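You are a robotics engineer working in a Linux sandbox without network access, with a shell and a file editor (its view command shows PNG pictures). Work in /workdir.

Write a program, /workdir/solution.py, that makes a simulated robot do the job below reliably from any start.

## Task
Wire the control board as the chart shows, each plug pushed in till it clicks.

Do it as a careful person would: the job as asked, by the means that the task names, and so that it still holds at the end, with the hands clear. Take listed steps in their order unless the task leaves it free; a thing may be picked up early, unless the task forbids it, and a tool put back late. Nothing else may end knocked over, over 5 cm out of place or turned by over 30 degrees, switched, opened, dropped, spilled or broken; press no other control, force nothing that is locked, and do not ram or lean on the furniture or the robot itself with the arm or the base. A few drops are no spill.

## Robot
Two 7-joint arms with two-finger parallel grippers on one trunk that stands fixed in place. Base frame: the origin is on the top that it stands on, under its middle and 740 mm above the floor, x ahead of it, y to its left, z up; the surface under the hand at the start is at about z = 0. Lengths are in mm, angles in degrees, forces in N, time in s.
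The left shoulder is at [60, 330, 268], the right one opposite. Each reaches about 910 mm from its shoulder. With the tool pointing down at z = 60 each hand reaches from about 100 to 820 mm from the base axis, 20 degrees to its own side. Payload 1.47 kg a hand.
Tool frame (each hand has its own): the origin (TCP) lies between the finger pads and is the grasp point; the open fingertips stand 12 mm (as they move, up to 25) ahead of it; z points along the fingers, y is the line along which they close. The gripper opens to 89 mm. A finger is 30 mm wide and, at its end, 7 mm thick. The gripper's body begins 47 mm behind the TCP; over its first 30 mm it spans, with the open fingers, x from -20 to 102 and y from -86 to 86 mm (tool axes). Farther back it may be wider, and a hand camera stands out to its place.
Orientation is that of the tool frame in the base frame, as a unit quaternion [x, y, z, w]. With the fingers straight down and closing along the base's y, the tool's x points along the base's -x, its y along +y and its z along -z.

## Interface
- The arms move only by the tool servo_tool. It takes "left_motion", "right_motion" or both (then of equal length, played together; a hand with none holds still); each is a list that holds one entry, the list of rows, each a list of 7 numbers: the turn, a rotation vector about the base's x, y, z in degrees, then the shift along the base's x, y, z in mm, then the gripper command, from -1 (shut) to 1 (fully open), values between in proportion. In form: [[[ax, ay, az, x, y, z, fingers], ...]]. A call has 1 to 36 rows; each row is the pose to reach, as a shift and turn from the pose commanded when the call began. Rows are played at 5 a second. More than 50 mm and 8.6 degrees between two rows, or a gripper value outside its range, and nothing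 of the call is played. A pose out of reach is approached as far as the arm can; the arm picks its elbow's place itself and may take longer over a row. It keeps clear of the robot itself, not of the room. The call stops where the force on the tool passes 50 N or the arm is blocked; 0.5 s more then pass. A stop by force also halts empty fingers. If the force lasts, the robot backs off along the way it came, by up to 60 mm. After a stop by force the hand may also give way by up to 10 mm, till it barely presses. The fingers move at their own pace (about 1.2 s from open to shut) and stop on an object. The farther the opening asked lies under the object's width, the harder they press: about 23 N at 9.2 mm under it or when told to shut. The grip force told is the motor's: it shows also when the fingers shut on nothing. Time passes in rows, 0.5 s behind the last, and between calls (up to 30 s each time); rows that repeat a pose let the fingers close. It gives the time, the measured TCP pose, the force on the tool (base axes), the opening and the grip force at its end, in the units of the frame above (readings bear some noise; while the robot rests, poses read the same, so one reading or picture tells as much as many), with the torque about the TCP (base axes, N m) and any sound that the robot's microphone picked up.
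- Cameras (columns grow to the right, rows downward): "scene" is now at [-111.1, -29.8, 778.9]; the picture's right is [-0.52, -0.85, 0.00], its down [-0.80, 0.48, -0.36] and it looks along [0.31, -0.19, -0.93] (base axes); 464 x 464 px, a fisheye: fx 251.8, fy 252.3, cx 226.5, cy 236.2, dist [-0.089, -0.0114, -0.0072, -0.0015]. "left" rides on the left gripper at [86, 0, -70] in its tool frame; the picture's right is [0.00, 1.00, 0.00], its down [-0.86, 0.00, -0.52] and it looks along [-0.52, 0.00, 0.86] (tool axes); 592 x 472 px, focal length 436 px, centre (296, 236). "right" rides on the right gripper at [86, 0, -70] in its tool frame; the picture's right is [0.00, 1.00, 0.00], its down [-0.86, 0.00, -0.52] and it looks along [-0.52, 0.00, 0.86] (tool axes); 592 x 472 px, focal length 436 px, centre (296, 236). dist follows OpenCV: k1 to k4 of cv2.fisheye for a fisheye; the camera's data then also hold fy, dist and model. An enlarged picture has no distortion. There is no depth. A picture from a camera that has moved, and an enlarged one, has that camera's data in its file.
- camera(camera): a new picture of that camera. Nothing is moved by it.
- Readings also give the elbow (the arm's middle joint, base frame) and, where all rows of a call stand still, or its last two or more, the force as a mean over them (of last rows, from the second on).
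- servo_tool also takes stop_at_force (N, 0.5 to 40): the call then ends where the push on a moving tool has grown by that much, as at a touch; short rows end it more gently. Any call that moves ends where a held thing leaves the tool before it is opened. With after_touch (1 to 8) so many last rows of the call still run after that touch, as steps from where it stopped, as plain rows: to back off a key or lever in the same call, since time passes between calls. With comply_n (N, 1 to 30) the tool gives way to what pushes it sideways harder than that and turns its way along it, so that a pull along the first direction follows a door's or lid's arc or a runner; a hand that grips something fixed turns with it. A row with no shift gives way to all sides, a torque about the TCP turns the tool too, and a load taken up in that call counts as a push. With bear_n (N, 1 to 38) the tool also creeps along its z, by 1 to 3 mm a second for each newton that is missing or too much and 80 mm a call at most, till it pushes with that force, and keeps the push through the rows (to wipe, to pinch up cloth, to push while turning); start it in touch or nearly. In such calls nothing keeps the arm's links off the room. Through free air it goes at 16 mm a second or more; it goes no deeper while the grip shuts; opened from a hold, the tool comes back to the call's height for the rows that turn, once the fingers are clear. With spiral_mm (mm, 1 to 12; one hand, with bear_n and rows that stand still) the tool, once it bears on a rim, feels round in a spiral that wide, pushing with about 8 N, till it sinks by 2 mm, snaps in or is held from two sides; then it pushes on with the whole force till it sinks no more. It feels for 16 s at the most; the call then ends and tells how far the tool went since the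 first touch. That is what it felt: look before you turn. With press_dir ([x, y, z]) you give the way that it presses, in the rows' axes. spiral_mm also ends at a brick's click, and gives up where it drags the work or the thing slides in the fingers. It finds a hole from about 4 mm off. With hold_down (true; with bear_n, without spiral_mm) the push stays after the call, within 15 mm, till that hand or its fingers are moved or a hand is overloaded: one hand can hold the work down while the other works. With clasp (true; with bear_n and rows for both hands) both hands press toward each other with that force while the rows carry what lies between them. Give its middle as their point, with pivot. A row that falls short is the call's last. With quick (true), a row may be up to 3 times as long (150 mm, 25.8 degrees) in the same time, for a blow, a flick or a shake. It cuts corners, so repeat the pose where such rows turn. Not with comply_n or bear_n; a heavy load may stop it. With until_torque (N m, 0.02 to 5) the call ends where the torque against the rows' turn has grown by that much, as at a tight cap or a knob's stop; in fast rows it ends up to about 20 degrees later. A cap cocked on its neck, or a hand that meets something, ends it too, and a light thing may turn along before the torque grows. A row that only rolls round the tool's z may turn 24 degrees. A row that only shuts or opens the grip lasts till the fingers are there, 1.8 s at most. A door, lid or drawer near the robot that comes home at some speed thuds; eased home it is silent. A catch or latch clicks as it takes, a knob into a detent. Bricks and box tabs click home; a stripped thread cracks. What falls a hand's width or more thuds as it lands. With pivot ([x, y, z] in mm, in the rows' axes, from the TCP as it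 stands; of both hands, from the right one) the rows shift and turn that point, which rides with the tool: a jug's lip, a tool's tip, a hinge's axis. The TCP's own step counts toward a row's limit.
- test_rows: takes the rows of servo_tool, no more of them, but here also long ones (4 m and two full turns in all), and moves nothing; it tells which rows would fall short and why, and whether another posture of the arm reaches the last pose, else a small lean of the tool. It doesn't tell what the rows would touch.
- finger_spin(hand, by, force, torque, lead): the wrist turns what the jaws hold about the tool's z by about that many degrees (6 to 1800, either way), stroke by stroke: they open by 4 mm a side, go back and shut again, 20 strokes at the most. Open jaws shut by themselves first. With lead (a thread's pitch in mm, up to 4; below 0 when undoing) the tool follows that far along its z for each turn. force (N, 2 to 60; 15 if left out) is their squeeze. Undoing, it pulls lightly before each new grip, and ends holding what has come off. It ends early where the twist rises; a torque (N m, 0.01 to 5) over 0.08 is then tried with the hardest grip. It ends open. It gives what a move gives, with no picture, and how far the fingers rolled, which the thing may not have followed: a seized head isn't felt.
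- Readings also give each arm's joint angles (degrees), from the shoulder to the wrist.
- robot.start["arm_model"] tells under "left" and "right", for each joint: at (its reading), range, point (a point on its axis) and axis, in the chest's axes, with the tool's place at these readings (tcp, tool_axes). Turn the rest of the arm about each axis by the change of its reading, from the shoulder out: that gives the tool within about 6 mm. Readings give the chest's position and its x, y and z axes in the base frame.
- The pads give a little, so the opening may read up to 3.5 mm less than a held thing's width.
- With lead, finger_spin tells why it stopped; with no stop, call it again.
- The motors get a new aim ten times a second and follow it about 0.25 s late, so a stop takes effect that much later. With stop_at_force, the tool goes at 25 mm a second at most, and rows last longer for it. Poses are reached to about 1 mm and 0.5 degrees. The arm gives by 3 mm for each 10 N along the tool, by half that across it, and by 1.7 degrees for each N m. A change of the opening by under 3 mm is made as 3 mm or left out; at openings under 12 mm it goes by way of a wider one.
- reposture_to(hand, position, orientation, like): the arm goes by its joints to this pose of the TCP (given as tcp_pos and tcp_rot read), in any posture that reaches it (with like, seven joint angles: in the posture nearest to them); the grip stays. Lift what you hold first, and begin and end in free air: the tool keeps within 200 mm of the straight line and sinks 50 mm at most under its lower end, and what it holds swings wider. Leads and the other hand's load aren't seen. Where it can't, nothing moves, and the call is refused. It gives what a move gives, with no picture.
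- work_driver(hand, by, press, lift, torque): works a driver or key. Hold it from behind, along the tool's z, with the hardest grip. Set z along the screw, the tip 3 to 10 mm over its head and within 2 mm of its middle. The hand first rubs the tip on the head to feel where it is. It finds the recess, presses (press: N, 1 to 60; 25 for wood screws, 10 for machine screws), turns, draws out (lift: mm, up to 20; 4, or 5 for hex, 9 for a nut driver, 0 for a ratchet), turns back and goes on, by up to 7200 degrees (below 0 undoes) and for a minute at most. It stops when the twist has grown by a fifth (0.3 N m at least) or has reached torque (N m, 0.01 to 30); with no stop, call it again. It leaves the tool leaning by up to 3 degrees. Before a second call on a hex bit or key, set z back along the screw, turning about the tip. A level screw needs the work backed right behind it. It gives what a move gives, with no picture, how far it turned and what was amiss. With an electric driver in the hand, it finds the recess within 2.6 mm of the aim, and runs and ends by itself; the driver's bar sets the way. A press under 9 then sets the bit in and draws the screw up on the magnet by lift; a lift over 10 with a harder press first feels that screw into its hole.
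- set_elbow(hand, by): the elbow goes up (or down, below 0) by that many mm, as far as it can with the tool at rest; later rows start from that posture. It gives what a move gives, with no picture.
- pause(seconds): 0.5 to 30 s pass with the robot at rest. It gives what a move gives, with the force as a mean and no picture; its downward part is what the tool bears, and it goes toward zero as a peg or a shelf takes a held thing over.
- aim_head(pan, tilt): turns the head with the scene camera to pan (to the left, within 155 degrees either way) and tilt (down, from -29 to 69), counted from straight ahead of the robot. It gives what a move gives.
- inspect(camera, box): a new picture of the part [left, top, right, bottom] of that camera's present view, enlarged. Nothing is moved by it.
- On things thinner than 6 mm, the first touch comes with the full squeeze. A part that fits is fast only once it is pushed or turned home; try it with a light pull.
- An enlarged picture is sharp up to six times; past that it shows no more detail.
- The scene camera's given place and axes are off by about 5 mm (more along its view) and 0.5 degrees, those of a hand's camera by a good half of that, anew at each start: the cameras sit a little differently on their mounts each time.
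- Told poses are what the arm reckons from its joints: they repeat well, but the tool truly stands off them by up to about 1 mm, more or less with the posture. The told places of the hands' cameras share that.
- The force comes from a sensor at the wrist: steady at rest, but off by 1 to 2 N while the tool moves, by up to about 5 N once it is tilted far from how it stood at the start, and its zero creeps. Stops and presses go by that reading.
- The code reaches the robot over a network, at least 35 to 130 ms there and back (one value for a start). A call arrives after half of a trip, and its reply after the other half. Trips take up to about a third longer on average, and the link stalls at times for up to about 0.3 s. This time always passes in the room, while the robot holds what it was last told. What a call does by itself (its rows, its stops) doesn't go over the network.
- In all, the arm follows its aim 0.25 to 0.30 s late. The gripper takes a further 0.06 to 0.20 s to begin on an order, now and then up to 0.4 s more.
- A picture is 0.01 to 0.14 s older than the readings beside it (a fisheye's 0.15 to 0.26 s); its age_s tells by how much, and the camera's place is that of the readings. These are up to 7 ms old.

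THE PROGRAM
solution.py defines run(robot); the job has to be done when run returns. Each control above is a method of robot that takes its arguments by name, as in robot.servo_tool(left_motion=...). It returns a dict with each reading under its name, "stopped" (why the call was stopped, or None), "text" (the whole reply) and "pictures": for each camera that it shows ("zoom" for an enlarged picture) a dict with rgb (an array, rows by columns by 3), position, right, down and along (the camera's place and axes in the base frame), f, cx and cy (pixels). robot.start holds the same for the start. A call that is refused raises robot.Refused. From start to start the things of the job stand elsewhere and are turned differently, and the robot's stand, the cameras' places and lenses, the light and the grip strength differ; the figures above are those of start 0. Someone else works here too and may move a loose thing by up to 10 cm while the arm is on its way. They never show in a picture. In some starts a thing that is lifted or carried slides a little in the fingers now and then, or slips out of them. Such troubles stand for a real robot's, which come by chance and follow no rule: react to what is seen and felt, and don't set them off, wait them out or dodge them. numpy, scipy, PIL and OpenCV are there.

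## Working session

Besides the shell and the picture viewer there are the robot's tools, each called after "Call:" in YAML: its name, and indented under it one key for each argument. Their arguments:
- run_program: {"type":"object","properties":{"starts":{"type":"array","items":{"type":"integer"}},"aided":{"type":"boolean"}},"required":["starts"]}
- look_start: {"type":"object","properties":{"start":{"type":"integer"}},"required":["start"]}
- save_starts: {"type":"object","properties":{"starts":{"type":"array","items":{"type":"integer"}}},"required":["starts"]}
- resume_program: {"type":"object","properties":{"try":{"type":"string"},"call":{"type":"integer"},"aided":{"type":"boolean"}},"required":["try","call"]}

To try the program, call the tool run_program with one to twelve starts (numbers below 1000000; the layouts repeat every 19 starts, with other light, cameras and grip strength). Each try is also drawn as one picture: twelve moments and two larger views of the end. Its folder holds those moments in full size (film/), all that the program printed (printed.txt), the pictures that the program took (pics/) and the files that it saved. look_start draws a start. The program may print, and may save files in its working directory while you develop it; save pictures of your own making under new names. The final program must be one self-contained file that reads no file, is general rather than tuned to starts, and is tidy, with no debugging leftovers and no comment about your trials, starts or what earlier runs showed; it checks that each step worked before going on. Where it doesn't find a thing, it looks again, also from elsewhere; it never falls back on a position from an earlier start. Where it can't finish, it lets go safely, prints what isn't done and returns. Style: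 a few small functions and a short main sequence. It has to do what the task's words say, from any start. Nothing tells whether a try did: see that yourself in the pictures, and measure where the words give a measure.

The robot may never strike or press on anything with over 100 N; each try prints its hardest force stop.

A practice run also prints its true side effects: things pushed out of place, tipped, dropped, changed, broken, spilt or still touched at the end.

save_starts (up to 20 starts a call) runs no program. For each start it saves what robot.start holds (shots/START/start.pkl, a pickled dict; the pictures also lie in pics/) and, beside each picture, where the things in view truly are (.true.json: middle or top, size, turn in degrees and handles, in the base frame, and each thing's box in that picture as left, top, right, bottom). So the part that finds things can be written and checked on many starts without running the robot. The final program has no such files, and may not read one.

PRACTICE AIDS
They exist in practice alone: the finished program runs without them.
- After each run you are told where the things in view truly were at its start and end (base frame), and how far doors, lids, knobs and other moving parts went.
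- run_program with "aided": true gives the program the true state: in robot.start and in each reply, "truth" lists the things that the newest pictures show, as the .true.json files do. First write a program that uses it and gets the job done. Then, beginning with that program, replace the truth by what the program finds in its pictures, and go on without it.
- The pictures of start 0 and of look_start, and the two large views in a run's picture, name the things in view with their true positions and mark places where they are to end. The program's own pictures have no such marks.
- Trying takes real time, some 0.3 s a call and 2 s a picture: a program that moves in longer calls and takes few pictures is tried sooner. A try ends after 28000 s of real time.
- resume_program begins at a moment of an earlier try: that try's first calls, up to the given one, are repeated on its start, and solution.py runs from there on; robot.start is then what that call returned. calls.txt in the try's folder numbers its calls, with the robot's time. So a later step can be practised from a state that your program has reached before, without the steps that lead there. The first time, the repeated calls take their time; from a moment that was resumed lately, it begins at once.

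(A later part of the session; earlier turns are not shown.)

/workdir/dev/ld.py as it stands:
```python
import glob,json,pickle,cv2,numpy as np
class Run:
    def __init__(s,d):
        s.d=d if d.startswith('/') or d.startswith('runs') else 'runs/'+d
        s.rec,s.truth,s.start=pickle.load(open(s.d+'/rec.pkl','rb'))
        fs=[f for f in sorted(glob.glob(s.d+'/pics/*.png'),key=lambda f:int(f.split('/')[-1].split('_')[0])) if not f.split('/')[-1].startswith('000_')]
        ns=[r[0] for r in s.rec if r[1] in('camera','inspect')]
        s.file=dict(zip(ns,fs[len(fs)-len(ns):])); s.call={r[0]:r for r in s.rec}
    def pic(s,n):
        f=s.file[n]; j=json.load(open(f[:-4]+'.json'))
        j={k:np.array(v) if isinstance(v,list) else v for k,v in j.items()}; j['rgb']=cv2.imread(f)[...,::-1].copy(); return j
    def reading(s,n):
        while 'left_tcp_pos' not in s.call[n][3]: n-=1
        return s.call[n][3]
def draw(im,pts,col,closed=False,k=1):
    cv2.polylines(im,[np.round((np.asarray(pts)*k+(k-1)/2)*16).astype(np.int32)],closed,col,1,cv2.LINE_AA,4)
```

Call:
run_program:
  starts: [19,21,31,23]

```text
start 19: the program ran to its end; ended at 1027 s after 786 calls; force stops 0; side effects: none; picture: runs/016_start19/film.png
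truly, at the start (base frame, mm): blue network lead middle [211.0, 183.0, 4.0]; orange lamp lead middle [214.0, 129.0, 4.0]; yellow bus lead middle [221.0, 45.0, 3.0]; yellow bus lead middle [195.0, -40.0, 3.0]; yellow bus lead middle [289.0, -88.0, 3.0]; yellow bus plug middle [347.0, -18.0, 6.0], turned -84.0 degrees; yellow bus plug middle [351.0, -60.0, 6.0], turned -84.0 degrees; yellow bus lead middle [241.0, -206.0, 3.0]; yellow bus plug middle [329.0, -189.0, 6.0], turned -93.0 degrees; yellow bus plug middle [327.0, -231.0, 6.0], turned -93.0 degrees; yellow bus lead middle [265.0, -291.0, 3.0]; yellow bus plug middle [355.0, -292.0, 6.0], turned -104.0 degrees; yellow bus plug middle [344.0, -333.0, 6.0], turned -104.0 degrees; wiring chart middle [611.0, -147.0, 133.0], turned -91.0 degrees; white middle plate middle [420.0, -520.0, 15.0], turned -80.0 degrees; left roller board middle [270.0, -515.0, 5.0], turned -90.0 degrees
truly, at the end (base frame, mm): blue network lead middle [303.0, 184.0, 26.0]; blue network plug middle [390.0, 132.0, 27.0], turned -90.0 degrees; orange lamp lead middle [316.0, 153.0, 22.0]; orange lamp plug middle [389.0, 181.0, 27.0], turned 90.0 degrees; orange lamp plug middle [389.0, 95.0, 27.0], turned 90.0 degrees; yellow bus lead middle [302.0, 37.0, 15.0]; yellow bus plug middle [388.0, 58.0, 27.0], turned -90.0 degrees; yellow bus plug middle [388.0, 16.0, 27.0], turned -90.0 degrees; yellow bus lead middle [303.0, -112.0, 17.0]; yellow bus plug middle [388.0, -57.0, 27.0], turned -90.0 degrees; yellow bus plug middle [388.0, -166.0, 27.0], turned -90.0 degrees; yellow bus lead middle [314.0, -96.0, 15.0]; yellow bus plug middle [388.0, -20.0, 27.0], turned -90.0 degrees; yellow bus plug middle [388.0, -130.0, 27.0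], turned -90.0 degrees; yellow bus lead middle [304.0, -148.0, 15.0]; yellow bus plug middle [388.0, -93.0, 27.0], turned -90.0 degrees
 786 unwired []
real 937 cpu 104

start 21: the program ran to its end; ended at 736 s after 556 calls; force stops 0; side effects: none; picture: runs/016_start21/film.png
truly, at the start (base frame, mm): yellow bus lead middle [231.0, 173.0, 3.0]; yellow bus lead middle [317.0, 19.0, 3.0]; yellow bus lead middle [276.0, -68.0, 3.0]; yellow bus lead middle [212.0, -169.0, 3.0]; wiring chart middle [664.0, 137.0, 133.0], turned -87.0 degrees; white middle plate middle [470.0, -370.0, 15.0], turned -80.0 degrees; red roller middle [345.0, -318.0, 18.0], turned -90.0 degrees; red roller middle [297.0, -318.0, 18.0], turned -90.0 degrees; red roller middle [345.0, -366.0, 18.0], turned -90.0 degrees
truly, at the end (base frame, mm): blue network lead middle [353.0, 336.0, 16.0]; orange lamp lead middle [352.0, 288.0, 14.0]; yellow bus lead middle [352.0, 187.0, 15.0]; yellow bus plug middle [438.0, 208.0, 27.0], turned -90.0 degrees; yellow bus plug middle [438.0, 166.0, 27.0], turned -90.0 degrees; yellow bus lead middle [353.0, 71.0, 18.0]; yellow bus plug middle [438.0, 130.0, 27.0], turned -90.0 degrees; yellow bus plug middle [438.0, 20.0, 28.0], turned -91.0 degrees; yellow bus lead middle [354.0, 38.0, 14.0]; yellow bus plug middle [438.0, 93.0, 27.0], turned -90.0 degrees; yellow bus plug middle [438.0, -16.0, 27.0], turned -90.0 degrees; yellow bus lead middle [354.0, 2.0, 16.0]; yellow bus plug middle [438.0, 57.0, 27.0], turned -90.0 degrees; yellow bus plug middle [438.0, -52.0, 27.0], turned -90.0 degrees; yellow bus lead middle [352.0, -120.0, 15.0]; yellow bus plug middle [438.0, -89.0, 27.0], turned -90.0 degrees
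 556 unwired []
real 663 cpu 64

start 31: the program ran to its end; ended at 676 s after 536 calls; force stops 0; side effects: none; picture: runs/016_start31/film.png
truly, at the start (base frame, mm): blue network lead middle [269.0, 207.0, 6.0]; orange lamp lead middle [270.0, 199.0, 3.0]; yellow bus lead middle [319.0, 87.0, 3.0]; yellow bus plug middle [407.0, 103.0, 6.0], turned -93.0 degrees; yellow bus plug middle [405.0, 61.0, 6.0], turned -93.0 degrees; yellow bus lead middle [262.0, 6.0, 3.0]; yellow bus plug middle [346.0, 37.0, 6.0], turned -83.0 degrees; yellow bus plug middle [351.0, -4.0, 6.0], turned -83.0 degrees; yellow bus lead middle [317.0, -85.0, 5.0]; yellow bus plug middle [402.0, -48.0, 6.0], turned -78.0 degrees; yellow bus plug middle [404.0, -89.0, 6.0], turned -78.0 degrees; yellow bus lead middle [260.0, -133.0, 4.0]; yellow bus plug middle [347.0, -140.0, 7.0], turned -111.0 degrees; yellow bus lead middle [311.0, -273.0, 3.0]; yellow bus plug middle [395.0, -241.0, 6.0], turned -83.0 degrees; yellow bus plug middle [400.0, -283.0, 6.0], turned -83.0 degrees
truly, at the end (base frame, mm): blue network lead middle [353.0, 236.0, 16.0]; blue network plug middle [440.0, 182.0, 27.0], turned -90.0 degrees; orange lamp lead middle [352.0, 187.0, 15.0]; orange lamp plug middle [439.0, 231.0, 27.0], turned -90.0 degrees; orange lamp plug middle [439.0, 145.0, 27.0], turned -90.0 degrees; yellow bus lead middle [352.0, 87.0, 15.0]; yellow bus plug middle [438.0, 108.0, 27.0], turned -90.0 degrees; yellow bus plug middle [438.0, 66.0, 27.0], turned -90.0 degrees; yellow bus lead middle [353.0, -25.0, 17.0]; yellow bus plug middle [438.0, 30.0, 27.0], turned -90.0 degrees; yellow bus plug middle [438.0, -80.0, 27.0], turned -90.0 degrees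; yellow bus lead middle [354.0, -61.0, 16.0]; yellow bus plug middle [438.0, -7.0, 27.0], turned -89.0 degrees; yellow bus plug middle [438.0, -115.0, 27.0], turned -91.0 degrees; yellow bus lead middle [354.0, -98.0, 15.0]; yellow bus plug middle [438.0, -43.0, 27.0], turned -90.0 degrees
 536 unwired []
real 613 cpu 65

start 23: the program ran to its end; ended at 913 s after 662 calls; force stops 0; side effects: none; picture: runs/016_start23/film.png
truly, at the start (base frame, mm): blue network plug middle [383.0, 381.0, 6.0], turned -89.0 degrees; blue network plug middle [384.0, 339.0, 6.0], turned -89.0 degrees; orange lamp lead middle [308.0, 230.0, 4.0]; orange lamp plug middle [399.0, 243.0, 6.0], turned -94.0 degrees; orange lamp plug middle [392.0, 213.0, 6.0], turned -87.0 degrees; yellow bus lead middle [281.0, 175.0, 5.0]; yellow bus lead middle [285.0, 13.0, 3.0]; yellow bus plug middle [374.0, 36.0, 6.0], turned -58.0 degrees; yellow bus lead middle [276.0, -29.0, 9.0]; yellow bus lead middle [206.0, -56.0, 4.0]; yellow bus lead middle [232.0, -184.0, 3.0]; yellow bus plug middle [320.0, -167.0, 6.0], turned -92.0 degrees; yellow bus plug middle [319.0, -209.0, 6.0], turned -92.0 degrees; wiring chart middle [669.0, 66.0, 133.0], turned -88.0 degrees; red roller middle [345.0, -368.0, 18.0], turned -90.0 degrees; red roller middle [297.0, -368.0, 18.0], turned -90.0 degrees
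truly, at the end (base frame, mm): blue network lead middle [353.0, 286.0, 17.0]; blue network plug middle [440.0, 232.0, 27.0], turned -90.0 degrees; orange lamp lead middle [353.0, 231.0, 15.0]; orange lamp plug middle [439.0, 195.0, 27.0], turned -90.0 degrees; yellow bus lead middle [355.0, 156.0, 18.0]; yellow bus plug middle [438.0, 158.0, 27.0], turned -90.0 degrees; yellow bus plug middle [438.0, 116.0, 27.0], turned -90.0 degrees; yellow bus lead middle [353.0, 27.0, 19.0]; yellow bus plug middle [438.0, 80.0, 27.0], turned -89.0 degrees; yellow bus plug middle [438.0, -30.0, 27.0], turned -90.0 degrees; yellow bus lead middle [375.0, -50.0, 18.0]; yellow bus plug middle [438.0, -102.0, 27.0], turned -91.0 degrees; yellow bus plug middle [438.0, 6.0, 27.0], turned -88.0 degrees; yellow bus lead middle [353.0, -12.0, 21.0]; yellow bus plug middle [438.0, 43.0, 28.0], turned -89.0 degrees; yellow bus plug middle [438.0, -66.0, 27.0], turned -90.0 degrees
 662 unwired []
real 872 cpu 87
```

```bash
cd /workdir; cat > dev/sum.sh <<'E'
#!/bin/bash
for d in runs/$1_start*; do f=$d/log.txt; echo "$d jobs $(grep -c JOB $f) tugs $(grep -c ' tug ' $f) miss $(grep -c MISS $f) spiral $(grep -c spiral $f) pops $(grep -c ' pop' $f) search $(grep -c search $f) $(grep 'unwired' $f) $(tail -1 $f)"; grep "SETBACK\|Error" $f | cut -c1-120 | sed 's/^/      /'; done
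E
chmod +x dev/sum.sh; dev/sum.sh 016; grep -h push runs/016_start31/log.txt | cut -c1-150; grep -v "push\|held\|down\|shut\|options\|survey" runs/016_start19/log.txt | cut -c1-210 | sed -n '25,200p'
```

```text
runs/016_start19 jobs 26 tugs 5 miss 0 spiral 0 pops 2 search 0  786 unwired [] real 937 cpu 104
       456 SETBACK a cable drew tight
       471 SETBACK the fingers did not shut on it
       510 SETBACK the fingers did not shut on it
       530 SETBACK the fingers did not shut on it
       550 SETBACK the fingers did not shut on it
       570 SETBACK the fingers did not shut on it
       585 SETBACK the fingers did not shut on it
runs/016_start21 jobs 15 tugs 0 miss 1 spiral 1 pops 1 search 0  556 unwired [] real 663 cpu 64
runs/016_start23 jobs 21 tugs 5 miss 3 spiral 3 pops 1 search 0  662 unwired [] real 872 cpu 87
       381 SETBACK the fingers met something
       424 SETBACK the fingers met something
runs/016_start31 jobs 15 tugs 1 miss 0 spiral 0 pops 0 search 0  536 unwired [] real 613 cpu 65
  70     push 1.4/8,1,0 3.1/10,2,3 7.1/7,-0,1 CLICK
 104     push 1.6/6,1,-0 1.9/11,2,1 3.8/13,3,2 8.1/11,2,1 CLICK
 139     push 1.7/5,-1,-1 2.9/9,-1,0 4.1/13,-2,2 8.4/10,-2,0 CLICK
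 174     push 1.5/5,-1,-0 1.9/10,-2,2 4.1/14,-3,4 8.0/12,-3,3 CLICK
 206     push 1.4/7,-1,-1 3.0/11,-2,3 4.0/15,-1,3 7.9/12,-1,1 CLICK
 239     push 1.5/5,0,-1 3.1/9,-0,0 4.3/12,-1,1 8.1/10,-1,1 CLICK
 273     push 1.5/6,0,3 3.0/9,-0,4 4.2/15,-1,5 7.9/13,-1,4 CLICK
 308     push 1.2/5,-0,-1 2.7/9,-1,3 3.9/14,-1,5 7.9/11,-1,1 CLICK
 359     push 1.5/5,0,-1 2.6/10,-0,1 4.4/14,-2,2 8.2/12,-1,1 CLICK
 394     push 1.1/5,1,-1 2.6/9,1,2 3.6/13,1,3 7.8/13,2,3 CLICK
 427     push 2.9/3,-0,1 5.7/4,0,1 6.4/8,1,2 7.7/12,1,4 12.3/9,0,2 CLICK
 462     push 2.2/3,-1,2 5.4/5,-1,1 6.2/8,-1,3 7.2/12,-2,4 11.7/11,-2,4 CLICK
 494     push 2.0/5,1,2 3.7/8,1,3 4.6/12,2,4 9.0/9,2,3 CLICK
 526     push 2.2/5,0,0 3.5/8,1,1 4.8/12,1,4 9.2/11,1,3 CLICK
 244   seen (285,233,22)-(300,193,21)/8 (300,152,1)-(304,109,1)/6 5-4/7 6-9/6 8-11/5 (345,-333,-15)-(355,-292,-16)/3 (282,-61,0)-(283,-21,-1)/3 [] 14
 244   expect [354.0, -336.4, 6.0, -33.3, 0.0, 0.0]/1.00
 244 JOB yellow[355.7, -293.0, 6.0, -16.2, 0.0, -0.0]/1.00 -> 12 cost 0.0 back 7
 251   close yellow[355.7, -293.0, 6.0, -16.2, 0.0, -0.0]/1.00 1.0 yellow[355.3, -292.4, 5.7, -14.3, 0.4, 0.4]/0.99
 279   seen (285,233,22)-(300,193,22)/8 (300,152,1)-(304,109,0)/6 5-4/7 6-9/6 8-11/6 12-(348,-332,-31)/5 (282,-61,0)-(283,-21,0)/3 [] 14
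 279 JOB yellow[348.2, -332.1, 6.0, -31.7, 0.0, -0.0]/1.00 -> 13 cost 0.0 back 7
 286   close yellow[348.2, -332.1, 6.0, -31.7, 0.0, -0.0]/1.00 1.0 yellow[347.7, -331.5, 5.5, -30.7, 0.4, 0.4]/0.99
 313   seen (285,233,22)-(300,193,22)/8 (300,152,1)-(304,109,0)/6 5-4/7 6-9/7 8-11/6 12-13/6 (282,-61,0)-(283,-21,-1)/3 [] 14
 313   expect [312.3, -29.5, 6.0, 60.2, 0.0, 0.0]/1.00
 313 JOB yellow[282.1, -61.9, 6.0, -0.1, 0.0, -0.0]/0.99 -> 10 cost 0.5 back 10
 320   close yellow[282.1, -61.9, 6.0, -0.1, 0.0, -0.0]/0.99 1.0 yellow[282.7, -61.3, 5.4, 0.6, 0.6, 0.5]/0.94
 345   seen (300,193,22)-(285,233,22)/8 (300,152,1)-(304,109,1)/6 5-4/7 6-9/6 8-11/5 12-13/6 10-(298,-27,64)/4 [] 14
 345 JOB yellow[298.7, -27.2, 6.0, 64.4, 0.0, 0.0]/0.99 -> 7 cost 0.0 back 7
 352   close yellow[298.7, -27.2, 6.0, 64.4, 0.0, 0.0]/0.99 1.0 yellow[299.0, -26.9, 5.8, 64.5, 0.2, -0.7]/0.97
 377   seen (286,233,22)-(300,193,22)/8 (304,109,1)-(300,152,1)/6 5-4/7 6-9/7 8-11/6 12-13/7 10-7/3 [] 14
 377   expect [369.0, 176.5, 6.0, -14.9, 0.0, 0.0]/1.00
 377 JOB blue[286.1, 233.7, 6.0, 22.5, -0.0, 0.0]/1.00 -> 0 cost 0.0 back 7
 384   close blue[286.1, 233.7, 6.0, 22.5, -0.0, 0.0]/1.00 1.0 blue[286.8, 233.3, 5.6, 21.9, 0.1, -0.0]/0.88
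 411   seen 0-(352,179,-12)/12 (299,111,-35)-(328,149,-36)/7 5-4/7 6-9/7 8-11/6 12-13/7 10-7/4 [] 14
 411 JOB blue[352.2, 179.1, 6.0, -12.7, -0.0, 0.0]/1.00 -> 2 cost 0.0 back 7
 418   close blue[352.2, 179.1, 6.0, -12.7, -0.0, 0.0]/1.00 1.0 blue[352.7, 179.1, 5.2, -13.0, 0.3, 0.5]/0.98
 445   seen 0-2/10 (350,86,-47)-(327,74,-31)/6 5-4/7 6-9/7 8-11/5 12-13/6 10-7/4 [] 14
 445   expect [332.4, 76.3, 6.0, -36.1, 0.0, 0.0]/1.00
 445 JOB orange[350.7, 86.6, 6.0, -47.8, -0.0, -0.0]/1.00 -> 1 cost 20.0 back 7
 445   tug 15.061071731949065 [278.6 170.9   2. ] -42.386337669628055 [-40.6  37.1   0. ] 50.0 orange[346.8, 186.2, 6.0, -15.3, 0.0, 0.0]/1.00
      !! 448 servo_tool [] stopped in row 9 (left hand): the force on the tool changed by as much as was asked; the commanded p None
      !! 453 servo_tool [] stopped in row 9 (left hand): the force on the tool changed by as much as was asked; the commanded p None
      !! 456 servo_tool [] stopped in row 3 (left hand): the force on the tool changed by as much as was asked; the commanded p None
 456 SETBACK a cable drew tight
 465   seen 0-2/12 (336,67,-35)-(364,116,-38)/6 5-4/6 6-9/7 8-11/5 12-13/6 10-7/3 [] 14
 465   expect [341.5, 65.8, 6.0, -38.9, 0.0, 0.0]/1.00
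 465 JOB orange[364.1, 116.8, 6.0, -38.3, -0.0, -0.0]/0.88 -> 1 cost 20.0 back 7
 465   tug 13.441305640553209 [291.8 172.8   2. ] -34.44101557885504 [-54.8   4.3   0. ] 40.0 orange[329.0, 172.5, 6.0, -8.6, 0.0, 0.0]/1.00
      !! 468 servo_tool [] stopped in row 9 (left hand): the force on the tool changed by as much as was asked; the commanded p None
 480   seen 0-2/11 (357,109,-42)-(335,69,-39)/6 5-4/7 6-9/7 8-11/5 12-13/6 10-7/4 [] 14
 480   expect [340.4, 67.8, 6.0, -43.9, 0.0, 0.0]/1.00
 480 JOB orange[357.8, 109.9, 6.0, -42.8, -0.0, -0.0]/0.99 -> 1 cost 18.7 back 7
 480   tug 13.724431924170437 [300.7 164.5   2. ] -45.428210382739074 [-38.6  39.2   0. ] 40.0 orange[340.9, 191.6, 6.0, -11.3, 0.0, 0.0]/1.00
      !! 483 servo_tool [] stopped in row 9 (left hand): the force on the tool changed by as much as was asked; the commanded p None
      !! 493 servo_tool []  pop, pop
 499   seen (325,181,-6)-(320,217,2)/22 (313,95,-63)-(351,190,0)/30 5-4/6 6-9/7 8-11/6 12-13/6 10-7/3 [] 14
 499   expect [347.0, 220.0, 6.0, 47.5, 0.0, 0.0]/1.00
 499 JOB blue[325.4, 181.6, 6.0, -7.0, 0.0, 0.0]/0.99 -> 2 cost 5.7 back 13
 506   close blue[325.4, 181.6, 6.0, -7.0, 0.0, 0.0]/0.99 0.83 blue[324.9, 180.2, 7.5, -10.5, 2.9, 11.9]/0.55
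 519   seen (320,214,-2)-(325,180,-8)/30 (313,95,-62)-(352,189,16)/30 5-4/6 6-9/7 8-11/5 12-13/7 10-7/4 [orange[352.4, 189.9, 6.0, 16.6, -0.0, -0.0]/0.60] 14
 519   expect [380.1, 187.4, 6.0, -36.1, 0.0, 0.0]/1.00
 519 JOB blue[320.6, 214.9, 6.0, -2.2, -0.0, 0.0]/0.98 -> 0 cost 0.3 back 7
 526   close blue[320.6, 214.9, 6.0, -2.2, -0.0, 0.0]/0.98 0.97 blue[319.0, 215.4, 8.9, 2.8, -2.7, 12.0]/0.57
 539   seen (320,216,5)-(325,180,-8)/30 (313,95,-62)-(353,190,9)/30 5-4/7 6-9/7 8-11/6 12-13/6 10-7/4 [orange[353.3, 190.6, 6.0, 9.2, -0.0, -0.0]/0.61] 14
 539   expect [357.4, 166.4, 6.0, -45.0, 0.0, 0.0]/1.00
 539 JOB blue[320.3, 216.3, 6.0, 5.8, -0.0, 0.0]/0.97 -> 0 cost 6.6 back 7
 546   close blue[320.3, 216.3, 6.0, 5.8, -0.0, 0.0]/0.97 0.99 blue[319.0, 215.1, 8.0, 4.2, -3.6, -11.0]/0.59
 559   seen (320,214,0)-(325,180,-7)/30 (313,95,-62)-(352,189,17)/30 5-4/7 6-9/7 8-11/5 12-13/7 10-7/4 [orange[352.8, 189.8, 6.0, 17.4, -0.0, -0.0]/0.57] 14
 559   expect [350.4, 191.1, 6.0, 62.4, 0.0, 0.0]/1.00
 559 JOB orange[313.4, 95.5, 6.0, -62.8, 0.0, 0.0]/1.00 -> 3 cost 0.0 back 7
 566   close orange[313.4, 95.5, 6.0, -62.8, 0.0, 0.0]/1.00 1.0 orange[313.2, 95.2, 8.0, -62.9, 3.8, 12.7]/0.53
 579   seen (320,214,0)-(324,179,-9)/27 (312,95,-63)-(353,189,18)/30 5-4/6 6-9/6 8-11/5 12-13/7 10-7/3 [orange[353.0, 189.4, 6.0, 18.8, -0.0, -0.0]/0.60] 14
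 579   expect [364.0, 164.8, 6.0, -40.7, 0.0, 0.0]/1.00
 579 JOB blue[320.1, 214.0, 6.0, 0.5, -0.0, 0.0]/0.98 -> 0 cost 13.0 back 7
 579   tug 6.215144702190021 [234.2 215.9   2. ] -0.9909770347782247 [15.4 25.7  0. ] 0 blue[334.5, 228.6, 6.0, -9.6, 0.0, 0.0]/1.00
      !! 582 servo_tool [] stopped in row 9 (left hand): the force on the tool changed by as much as was asked; the commanded p None
 594   seen (321,219,12)-(317,162,-17)/8 (338,195,33)-(305,89,-64)/9 5-4/7 6-9/7 8-11/5 12-13/6 10-7/3 [] 14
 594   expect [336.0, 152.2, 6.0, -55.2, 0.0, 0.0]/1.00
 594 JOB blue[321.8, 219.5, 6.0, 12.8, -0.0, 0.0]/1.00 -> 0 cost 11.0 back 7
 594   tug 3.225106891226773 [284.1 210.4   3.4] 9.260472765653036 [-4.8 29.6  0. ] 0 blue[317.2, 248.3, 6.0, 11.5, 0.0, 0.0]/1.00
 612   seen (317,246,21)-(317,162,-17)/8 (338,195,34)-(305,89,-64)/9 5-4/7 6-9/7 8-11/5 12-13/6 10-7/4 [] 14
 612   expect [333.9, 147.9, 6.0, -53.2, 0.0, 0.0]/1.00
 612 JOB blue[318.0, 246.0, 6.0, 21.0, 0.0, 0.0]/1.00 -> 0 cost 0.0 back 7
 619   close blue[318.0, 246.0, 6.0, 21.0, 0.0, 0.0]/1.00 1.0 blue[318.6, 246.1, 5.6, 20.5, 0.2, 0.0]/0.97
 645   seen 0-(326,154,-44)/10 (351,187,24)-(302,96,-76)/10 5-4/7 6-9/6 8-11/5 12-13/7 10-7/4 [] 14
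 645 JOB blue[326.4, 154.2, 6.0, -44.9, -0.0, -0.0]/1.00 -> 2 cost 5.0 back 7
 652   close blue[326.4, 154.2, 6.0, -44.9, -0.0, -0.0]/1.00 1.0 blue[327.0, 154.0, 5.8, -44.6, -0.7, 0.5]/0.82
      !! 654 servo_tool [] stopped in row 9 (left hand): the force on the tool changed by as much as was asked; the commanded p None
 682   seen 0-2/6 (302,100,-82)-(353,173,15)/14 5-4/6 6-9/7 8-11/5 12-13/6 10-7/4 [] 14
 682   expect [304.4, 118.6, 6.0, -102.7, 0.0, 0.0]/1.00
 682 JOB orange[353.0, 173.5, 6.0, 15.2, 0.0, 0.0]/1.00 -> 1 cost 5.5 back 7
 689   close orange[353.0, 173.5, 6.0, 15.2, 0.0, 0.0]/1.00 1.0 orange[354.4, 173.4, 8.1, 13.8, 13.9, -0.6]/0.97
 717   seen 0-2/5 1-(307,114,-99)/14 5-4/7 6-9/7 8-11/5 12-13/6 10-7/4 [orange[386.9, 181.1, 27.0, 2.1, 0.0, 0.0]/0.99] 14
 717 JOB orange[386.9, 181.1, 27.0, 2.1, 0.0, 0.0]/0.99 -> 1 cost 0.0 back 7
 724   close orange[386.9, 181.1, 27.0, 2.1, 0.0, 0.0]/0.99 0.85 orange[388.9, 181.3, 25.3, 0.3, 4.1, 1.7]/0.95
      !! 729 servo_tool []  pop
 751   seen 0-2/5 1-(310,117,-99)/14 5-4/7 6-9/7 8-11/5 12-13/6 10-7/3 [] 14
 751 JOB orange[310.8, 117.2, 6.0, -99.9, -0.0, -0.0]/1.00 -> 3 cost 4.1 back 7
 758   close orange[310.8, 117.2, 6.0, -99.9, -0.0, -0.0]/1.00 1.0 orange[311.0, 116.1, 6.0, -100.7, -0.3, 1.6]/0.90
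 786   seen 0-2/5 1-3/30 5-4/7 6-9/7 8-11/6 12-13/6 10-7/3 [] 14
 786 unwired []
real 937 cpu 104
```

```bash
cd /workdir; python3 dev/sv.py 016_start19 4 "(170,420,20,300)" 1.1 377 411 445 465 480 499 594 612 645 682 717 786; grep "down\|shut \|fat\|held" runs/016_start19/log.txt | awk '$1>440' | cut -c1-150
```

```text
 448   down [278.6 170.9  29.4] [-0.3 -0.3  3. ]
 451   shut [278.6 170.8  29.7] [-0.4 -0.1  0.3] 3.2
 468   down [292.  172.7  29. ] [-0.2  0.2  2.8]
 471   shut [292.  172.7  29.3] [-0.2 -0.3  0.3] 0.0
 471 SETBACK the fingers did not shut on it
 483   down [300.8 165.   29.3] [0.3 0.2 2.3]
 486   shut [300.7 164.9  29.6] [-0.5  0.1  0.2] 3.6
 508   down [311.9 183.   26.8] [0.1 0.1 0.1]
 510   shut [311.9 183.   26.9] [0.2 0.1 0.2] 12.0
 510 SETBACK the fingers did not shut on it
 528   down [311.4 215.4  29.1] [ 0.  -0.2 -0.2]
 530   shut [311.4 215.4  29.1] [ 0.  -0.1 -0.1] 12.0
 530 SETBACK the fingers did not shut on it
 548   down [312.1 214.1  28.3] [ 0.2  0.2 -0.1]
 550   shut [312.3 214.   28.3] [0.2 0.3 0. ] 12.0
 550 SETBACK the fingers did not shut on it
 568   down [310.3 100.9  27.9] [0. 0. 0.]
 570   shut [310.3 100.9  27.9] [0.1 0.  0.1] 12.0
 570 SETBACK the fingers did not shut on it
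 582   down [234.2 216.   29.5] [-0.4 -0.2  2.8]
 585   shut [234.2 216.   29.7] [-0.2 -0.1  0.2] 0.0
 585 SETBACK the fingers did not shut on it
 597   down [284.4 210.3  25.7] [ 0.1  0.  -0.2]
 599   shut [284.6 210.1  25.2] [ 0.5 -0.8  1.8] 3.2
 621   down [311.6 243.3  27.1] [ 0.  -0.1 -0.2]
 623   shut [311.7 243.3  27.1] [ 0.   0.1 -0.1] 14.0
 628   held blue[7.5, 0.1, -21.4, 0.0, 0.3, 0.0]/0.97 d [-0.2 -0.4  0.7  0.   0.1 -0. ] 1.0 hole [-0.3 -0.5] 0.97
 654   down [322.5 159.2  29.3] [0.  0.  2.4]
 657   shut [321.6 159.5  30.2] [-0.5  0.2  1.3] 14.0
 662   held blue[7.8, -0.3, -24.4, 0.0, -0.6, 0.0]/0.82 d [-0.4  0.1  1.1  0.1  3.6 -0. ] 0.98 hole [0.  0.1] 0.98
 691   down [347.7 171.3  27.6] [ 0.  -0.2  0.2]
 693   shut [347.6 171.4  27.6] [ 0.  -0.1  0.3] 14.0
 698   held orange[7.1, 0.4, -19.5, 0.0, 14.0, 0.0]/0.97 d [-0.  -0.9  0.7 -0.   0.7  0. ] 1.0 hole [ 0.2 -0.5] 0.85
 726   down [381.8 181.7  45.1] [0.  0.2 0.1]
 728   shut [381.8 181.6  45.1] [-0.1 -0.1  0.1] 14.0
 734   held orange[7.0, -0.4, -19.8, 0.0, 4.0, 0.0]/0.95 d [-0.6  0.   0.8  0.  -0.1  0. ] 1.0 hole [ 0.1 -0.5] 0.84
 760   down [312.2 123.1  25.6] [-0.1  0.  -0.2]
 762   shut [312.1 123.1  25.5] [ 0.1  0.  -0.1] 14.0
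 767   held orange[7.1, 0.3, -19.5, 0.0, -0.4, 0.0]/0.90 d [-0.1 -0.8 -0.2  0.   0.4  0. ] 1.0 hole [-0.3  0.2] 0.86
```

View /workdir/dev/v.png

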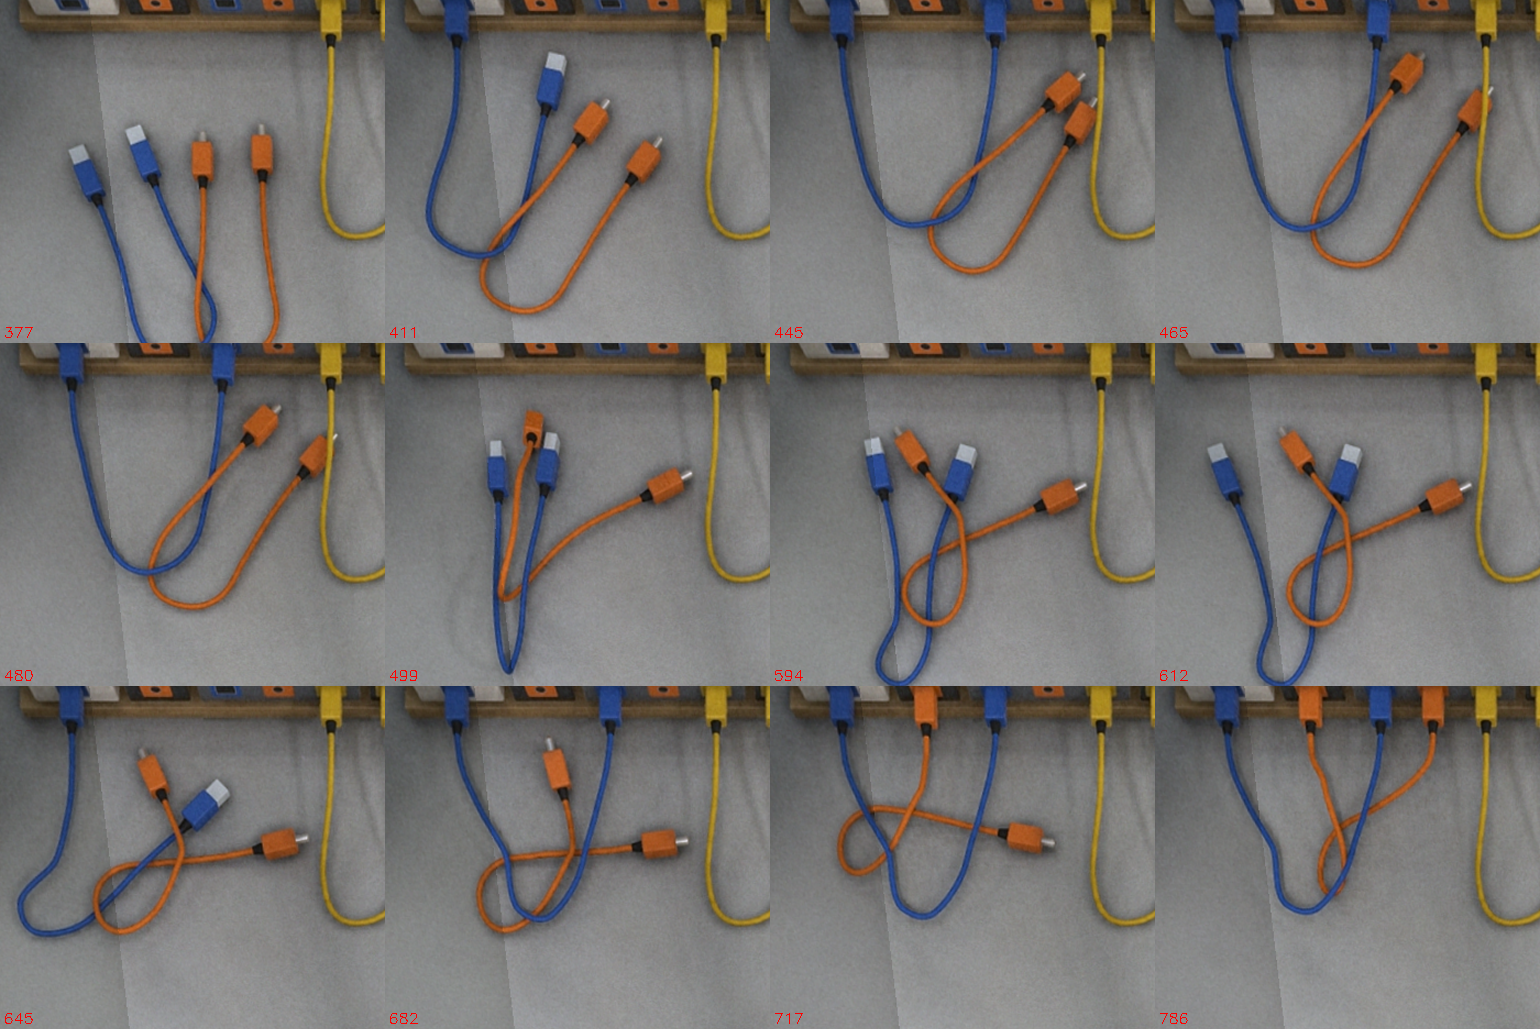

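```bash
cd /workdir; cat > dev/calls.py <<'E'
import sys; sys.path.insert(0,'/workdir/dev')
from ld import *
R=Run(sys.argv[1])
for n in range(int(sys.argv[2]),int(sys.argv[3])+1):
    c=R.call[n]; h='left' if 'left_motion' in c[2] or c[2].get('hand')=='left' else 'right'; r=c[3]
    if h+'_tcp_pos' in r: print(n,c[1][:5],h[0],np.round(c[2].get(h+'_motion',[[[0]]])[0][-1],1).tolist(),len(c[2].get(h+'_motion',[[]])[0]),r[h+'_tcp_pos'],r[h+'_contact_force'],r[h+'_finger_gap'],r['clock'],r.get('heard') or '',(r.get('stopped') or '')[:14])
    else: print(n,c[1],R.file.get(n,'').split('/')[-1])
E
python3 dev/calls.py 016_start19 448 459; python3 dev/calls.py 016_start19 483 494; grep -v "survey\|options" runs/016_start23/log.txt | grep -B4 -A3 "MISS\|SETB\|pop" | cut -c1-200
```

```text
448 servo l [0.0, 0.0, 0.0, 0.0, 0.0, -39.7, -0.7] 9 [278.6, 170.9, 29.4] [-0.5, 0.1, 2.8] 12.8 593.6  stopped in row
449 servo l [0.0, 0.0, 0.0, 0.0, 0.0, 0.7, -0.7] 2 [278.6, 170.9, 29.7] [-0.3, -0.2, 1.0] 13.2 594.6  
450 servo l [0.0, 0.0, 0.0, 0.0, 0.0, 0.0, -1.0] 1 [278.6, 170.9, 29.7] [-0.5, 0.2, 0.1] 3.2 595.9  
451 servo l [0.0, 0.0, 0.0, 0.0, 0.0, 0.0, -1.0] 2 [278.6, 170.8, 29.7] [-0.6, 0.3, 0.1] 3.2 597.0  
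452 servo l [0.0, 0.0, 0.0, 0.0, 0.0, 10.0, -1.0] 2 [278.3, 170.8, 39.6] [-0.3, 0.3, -0.2] 3.2 598.1  
453 servo l [-0.1, -0.2, 50.1, -40.6, 37.1, 0.0, -1.0] 12 [258.1, 190.1, 40.6] [1.7, 0.2, 0.1] 3.2 600.5  stopped in row
454 servo l [0.0, 0.0, 0.0, 14.6, -13.7, -0.4, -1.0] 4 [272.6, 176.7, 39.9] [-0.5, 0.5, -0.1] 3.2 601.9  
455 servo l [0.0, 0.0, 0.0, 0.0, 0.0, 0.0, -1.0] 1 [272.4, 176.7, 39.9] [-0.5, 0.6, -0.1] 3.2 602.8  
456 servo l [0.0, 0.0, 0.0, 0.0, 0.0, -12.2, -1.0] 3 [272.6, 177.1, 29.2] [-0.1, 0.2, 1.7] 3.2 604.5  stopped in row
457 servo l [0.0, 0.0, 0.0, 0.0, 0.0, 0.0, -0.7] 1 [272.7, 177.1, 29.4] [0.1, 0.6, 0.8] 13.2 605.5  
458 servo l [0.0, 0.0, 0.0, 0.0, 0.0, 110.8, -0.7] 6 [272.1, 176.8, 140.0] [-0.4, 0.4, -0.1] 13.2 607.5  
459 servo l [0.1, 0.2, 14.0, 109.4, 103.9, 140.0, -0.7] 6 [381.8, 281.6, 280.0] [-0.2, 0.3, -0.2] 13.2 609.5  
483 servo l [0.0, 0.0, 0.0, 0.0, 0.0, -39.7, -0.7] 9 [300.8, 165.0, 29.3] [-0.1, 0.3, 2.4] 12.8 642.5  stopped in row
484 servo l [0.0, 0.0, 0.0, -0.1, -0.5, 0.7, -0.7] 2 [300.8, 164.9, 29.5] [0.1, 0.2, 0.9] 12.8 643.5  
485 servo l [0.0, 0.0, 0.0, 0.0, 0.0, 0.0, -1.0] 1 [300.7, 165.0, 29.5] [-0.9, 0.3, 0.1] 3.6 644.8  
486 servo l [0.0, 0.0, 0.0, 0.0, 0.0, 0.0, -1.0] 2 [300.7, 164.9, 29.6] [-0.9, 0.2, 0.3] 3.6 645.9  
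487 servo l [0.0, 0.0, 0.0, 0.0, 0.0, 10.0, -1.0] 2 [301.1, 164.7, 39.5] [-0.3, 0.0, -0.3] 3.6 646.9  
488 servo l [0.0, 0.1, 40.0, -38.6, 39.2, 0.0, -1.0] 11 [263.8, 202.9, 40.0] [3.2, -1.5, 0.0] 3.6 649.8  
489 servo l [0.0, 0.0, 0.0, 0.0, 0.0, 0.0, -1.0] 1 [263.7, 202.8, 40.0] [3.1, -1.4, 0.1] 3.6 650.6  
490 servo l [0.0, 0.0, 0.0, 0.0, 0.0, -12.0, -1.0] 3 [264.5, 203.3, 27.7] [4.3, -1.7, 0.7] 3.6 651.9  
491 servo l [0.0, 0.0, 0.0, 0.0, 0.0, 0.0, -0.7] 1 [265.7, 202.7, 28.4] [2.2, -0.3, 0.3] 13.2 654.0  
492 servo l [0.0, 0.0, 0.0, 0.0, 0.0, 112.0, -0.7] 6 [275.6, 202.4, 133.3] [36.1, -3.4, -26.9] 12.4 655.9  
493 servo l [0.0, 0.0, 5.4, 119.9, 77.3, 140.0, -0.7] 5 [381.8, 281.0, 279.8] [-0.4, 0.2, -0.1] 13.6 657.7 pop, pop 
494 repos l [0] 0 [381.7, 280.9, 280.0] [-0.4, 0.1, -0.1] 13.6 658.7  
 303   close blue[385.9, 362.7, 6.0, 46.9, 0.0, -0.0]/1.00 1.0 blue[385.1, 363.2, 5.9, 48.8, 0.1, 0.2]/0.92
 305   down [380.5 358.6  26.3] [-0.3  0.1 -0.1]
 307   shut [380.5 358.6  26.3] [-0.1  0.1  0. ] 13.9
 312   held blue[6.4, -0.5, -20.4, 0.0, -0.1, 0.0]/0.92 d [-0.8 -0.   1.1  0.   0.3 -0. ] 1.0 hole [-1.4 -0.8] 0.94
 316     push -0.9/12,-0,4 MISS
 319   held blue[5.6, -0.5, -19.3, 0.0, 0.2, 0.0]/1.00 d [ 0.3  0.2 -0.1  0.  -0.1 -0. ] 1.0 hole [-1.3 -0.4] 0.95
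      !! 322 servo_tool [] stopped in row 3 (left hand): it sank and bears again, or is held from two sides; the commanded pose None
 322     spiral [ 9.7 -0.1  1.5] 
--
 372 JOB yellow[399.0, -115.4, 6.0, 0.9, -0.0, -0.0]/0.99 -> 8 cost 5.3 back 10
 379   close yellow[399.0, -115.4, 6.0, 0.9, -0.0, -0.0]/0.99 0.98 yellow[398.6, -114.8, 6.4, 2.8, -0.1, -0.1]/0.98
      !! 381 servo_tool [] stopped in row 8 (right hand): the force on the tool changed by as much as was asked; the commanded  None
 381   down [ 390.1 -115.8   37.3] [ 0.4 -0.2  2.5]
 381 SETBACK the fingers met something
 389   seen 2-0/6 1-3/12 13-12/7 4-5/8 11-(402,-120,-2)/4 (326,-73,-15)-(310,-100,-8)/3 (353,71,30)-(375,36,31)/3 [yellow[434.6, -101.8, 27.0, -3.3, 0.0, -0.0]/1.00] 14
 389 JOB yellow[434.6, -101.8, 27.0, -3.3, 0.0, -0.0]/1.00 -> 11 cost 0.0 back 7
 396   close yellow[434.6, -101.8, 27.0, -3.3, 0.0, -0.0]/1.00 0.66 yellow[437.1, -101.2, 24.8, -0.9, 7.9, 0.6]/0.97
 398   down [ 430.6 -101.2   44.7] [-0.5 -0.2  0.3]
 400   shut [ 430.5 -102.2   44.6] [-0.8 -2.6  0.5] 13.9
      !! 401 servo_tool []  pop
 406   held yellow[6.6, 1.2, -19.8, 0.0, 8.0, 0.0]/0.97 d [-0.7 -0.3  0.8 -0.1 -0.3  0. ] 1.0 hole [ 0.  -0.3] 0.89
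 411     push 0.6/7,-1,2 2.7/10,-2,3 7.0/7,-1,2 CLICK
 421   seen 2-0/5 1-3/12 13-12/7 4-5/8 11-(403,-123,-4)/4 (353,71,30)-(375,36,30)/3 (327,-76,-17)-(306,-103,-32)/5 [] 14
 421 JOB yellow[403.3, -123.1, 6.0, -4.8, 0.0, -0.0]/1.00 -> 8 cost 18.1 back 15
 421   tug 24.92105917475643 [ 341.8 -121.6    2. ] -1.9152315108129592 [-97.  -51.8   0. ] 0 yellow[306.3, -172.5, 6.0, -2.1, 0.0, 0.0]/1.00
      !! 424 servo_tool [] stopped in row 9 (right hand): the force on the tool changed by as much as was asked; the commanded  None
 424   down [ 342.6 -120.9   30.9] [ 0.3 -0.7  0.9]
 424 SETBACK the fingers met something
 432   seen 2-0/6 1-3/12 13-12/7 4-5/9 11-(393,-133,-15)/4 (329,-71,-17)-(311,-103,-10)/4 (375,35,30)-(353,71,30)/3 [] 14
 432 JOB yellow[393.6, -133.8, 6.0, -15.6, 0.0, -0.0]/0.98 -> 8 cost 20.5 back 7
 432   tug 26.26070280633474 [ 356.9 -125.5    3.4] -11.234586561073026 [ -21.4 -107.9    0. ] 0 yellow[372.3, -241.0, 6.0, -14.3, 0.0, 0.0]/1.00
--
 458   close yellow[360.0, -259.1, 6.0, -55.8, 0.0, 0.0]/1.00 1.0 yellow[360.0, -258.9, 6.0, -56.7, 0.2, -0.3]/0.98
 460   down [ 355.5 -253.    26.7] [-0.5  0.2  0.5]
 462   shut [ 355.5 -253.    26.7] [-0.5  0.3  0.7] 13.9
 467   held yellow[7.3, 0.6, -20.7, 0.0, 0.2, 0.0]/0.98 d [ 1.   0.7  1.  -0.   0.3  0. ] 1.0 hole [0.1 0.2] 0.92
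 471     push 1.1/7,-2,2 1.5/13,-4,3 MISS
 474   held yellow[8.3, 1.2, -19.7, 0.0, 0.4, 0.0]/1.00 d [ 0.1 -0.1 -0.4 -0.   0.1  0. ] 1.0 hole [-0.1  0.1] 0.92
 477     spiral [ 7.6 -0.5  0.9] 
 479     push 4.6/9,4,3 7.6/8,5,2 CLICK
--
 577   close yellow[326.8, -108.2, 6.0, -15.0, 0.0, 0.0]/1.00 1.0 yellow[326.2, -110.4, 5.3, -14.7, 0.7, 0.3]/0.97
 579   down [ 319.6 -108.6   26.4] [0.1 0.2 0. ]
 581   shut [ 319.5 -108.7   26.5] [0.  0.2 0.2] 13.9
 586   held yellow[7.0, 0.1, -21.2, 0.0, 0.9, 0.0]/0.97 d [-1.5 -0.5  1.5 -0.  -0.3  0. ] 1.0 hole [ 0.  -0.6] 0.91
 589     push 0.2/12,3,4 MISS
 592   held yellow[5.5, -0.4, -19.7, 0.0, 0.6, 0.0]/1.00 d [-0.1 -0.1  0.5  0.  -0.2  0. ] 1.0 hole [ 0.  -0.4] 0.9
      !! 598 servo_tool [] stopped in row 3 (left hand): it sank and bears again, or is held from two sides; the commanded pose None
 598     spiral [6.2 0.7 2. ] 
```

```bash
cd /workdir; grep "JOB\| tug\|SETB\|options\|expect" runs/016_start23/log.txt | cut -c1-150 | awk '$1>320' ; python3 dev/sv.py 016_start23 4 "(180,470,-290,130)" 0.75 $(grep survey runs/016_start23/log.txt | awk '$1>330{print $1}' | head -12)
```

```text
 338   options [(47.9, -8, 11), (48.1, -8, 10), (48.5, 72, 6), (48.6, 36, 7)]
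 338   expect [392.9, 19.2, 6.0, 77.6, 0.0, 0.0]/1.00
 338 JOB yellow[355.9, -7.6, 6.0, 7.5, 0.0, -0.0]/1.00 -> 11 cost 2.1 back 7
 372 JOB yellow[399.0, -115.4, 6.0, 0.9, -0.0, -0.0]/0.99 -> 8 cost 5.3 back 10
 381 SETBACK the fingers met something
 389 JOB yellow[434.6, -101.8, 27.0, -3.3, 0.0, -0.0]/1.00 -> 11 cost 0.0 back 7
 421 JOB yellow[403.3, -123.1, 6.0, -4.8, 0.0, -0.0]/1.00 -> 8 cost 18.1 back 15
 421   tug 24.92105917475643 [ 341.8 -121.6    2. ] -1.9152315108129592 [-97.  -51.8   0. ] 0 yellow[306.3, -172.5, 6.0, -2.1, 0.0, 0.0]/1.00
 424 SETBACK the fingers met something
 432 JOB yellow[393.6, -133.8, 6.0, -15.6, 0.0, -0.0]/0.98 -> 8 cost 20.5 back 7
 432   tug 26.26070280633474 [ 356.9 -125.5    3.4] -11.234586561073026 [ -21.4 -107.9    0. ] 0 yellow[372.3, -241.0, 6.0, -14.3, 0.0, 0.0]/1.00
 451 JOB yellow[360.0, -259.1, 6.0, -55.8, 0.0, 0.0]/1.00 -> 8 cost 0.0 back 7
 489   options [(24.5, 36, 9), (37.6, 72, 6), (48.0, -173, 10), (55.9, 36, 6)]
 489   expect [372.9, 81.6, 6.0, 52.8, 0.0, 0.0]/1.00
 489 JOB yellow[375.2, 36.0, 6.0, 30.8, 0.0, -0.0]/0.99 -> 9 cost 0.0 back 7
 521 JOB yellow[360.8, 73.9, 6.0, 58.7, -0.0, 0.0]/0.99 -> 6 cost 0.0 back 7
 552   options [(24.4, -56, 7), (30.1, -173, 10), (40.7, -56, 10), (69.2, -173, 7)]
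 552   expect [324.6, -112.5, 6.0, -71.1, 0.0, 0.0]/1.00
 552 JOB yellow[359.3, -55.8, 6.0, 2.3, -0.0, -0.0]/0.91 -> 7 cost 13.0 back 13
 552   tug 4.908183549937791 [301.5 -57.8   2. ] -1.435617770249987 [-28.7 -46.9   0. ] 0 yellow[330.5, -100.8, 6.0, 4.8, 0.0, 0.0]/1.00
 570   options [(17.0, -108, 7), (34.6, -108, 10), (40.7, -173, 10), (52.3, -173, 7)]
 570   expect [344.3, -104.4, 6.0, -80.4, 0.0, 0.0]/1.00
 570 JOB yellow[326.8, -108.2, 6.0, -15.0, 0.0, 0.0]/1.00 -> 7 cost 0.0 back 7
 612 JOB yellow[313.6, -154.4, 6.0, -72.4, 0.0, 0.0]/0.84 -> 10 cost 15.0 back 7
 612   tug 3.621949533875259 [ 304.1 -114.7    3.5] -83.41394120520076 [-17.9  24.1   0. ] 70.0 yellow[323.3, -98.9, 6.0, -3.8, 0.0, 0.0]/1.00
 630 JOB yellow[292.8, -100.0, 6.0, -67.6, -0.0, 0.0]/1.00 -> 10 cost 0.0 back 7
 662   options []
```

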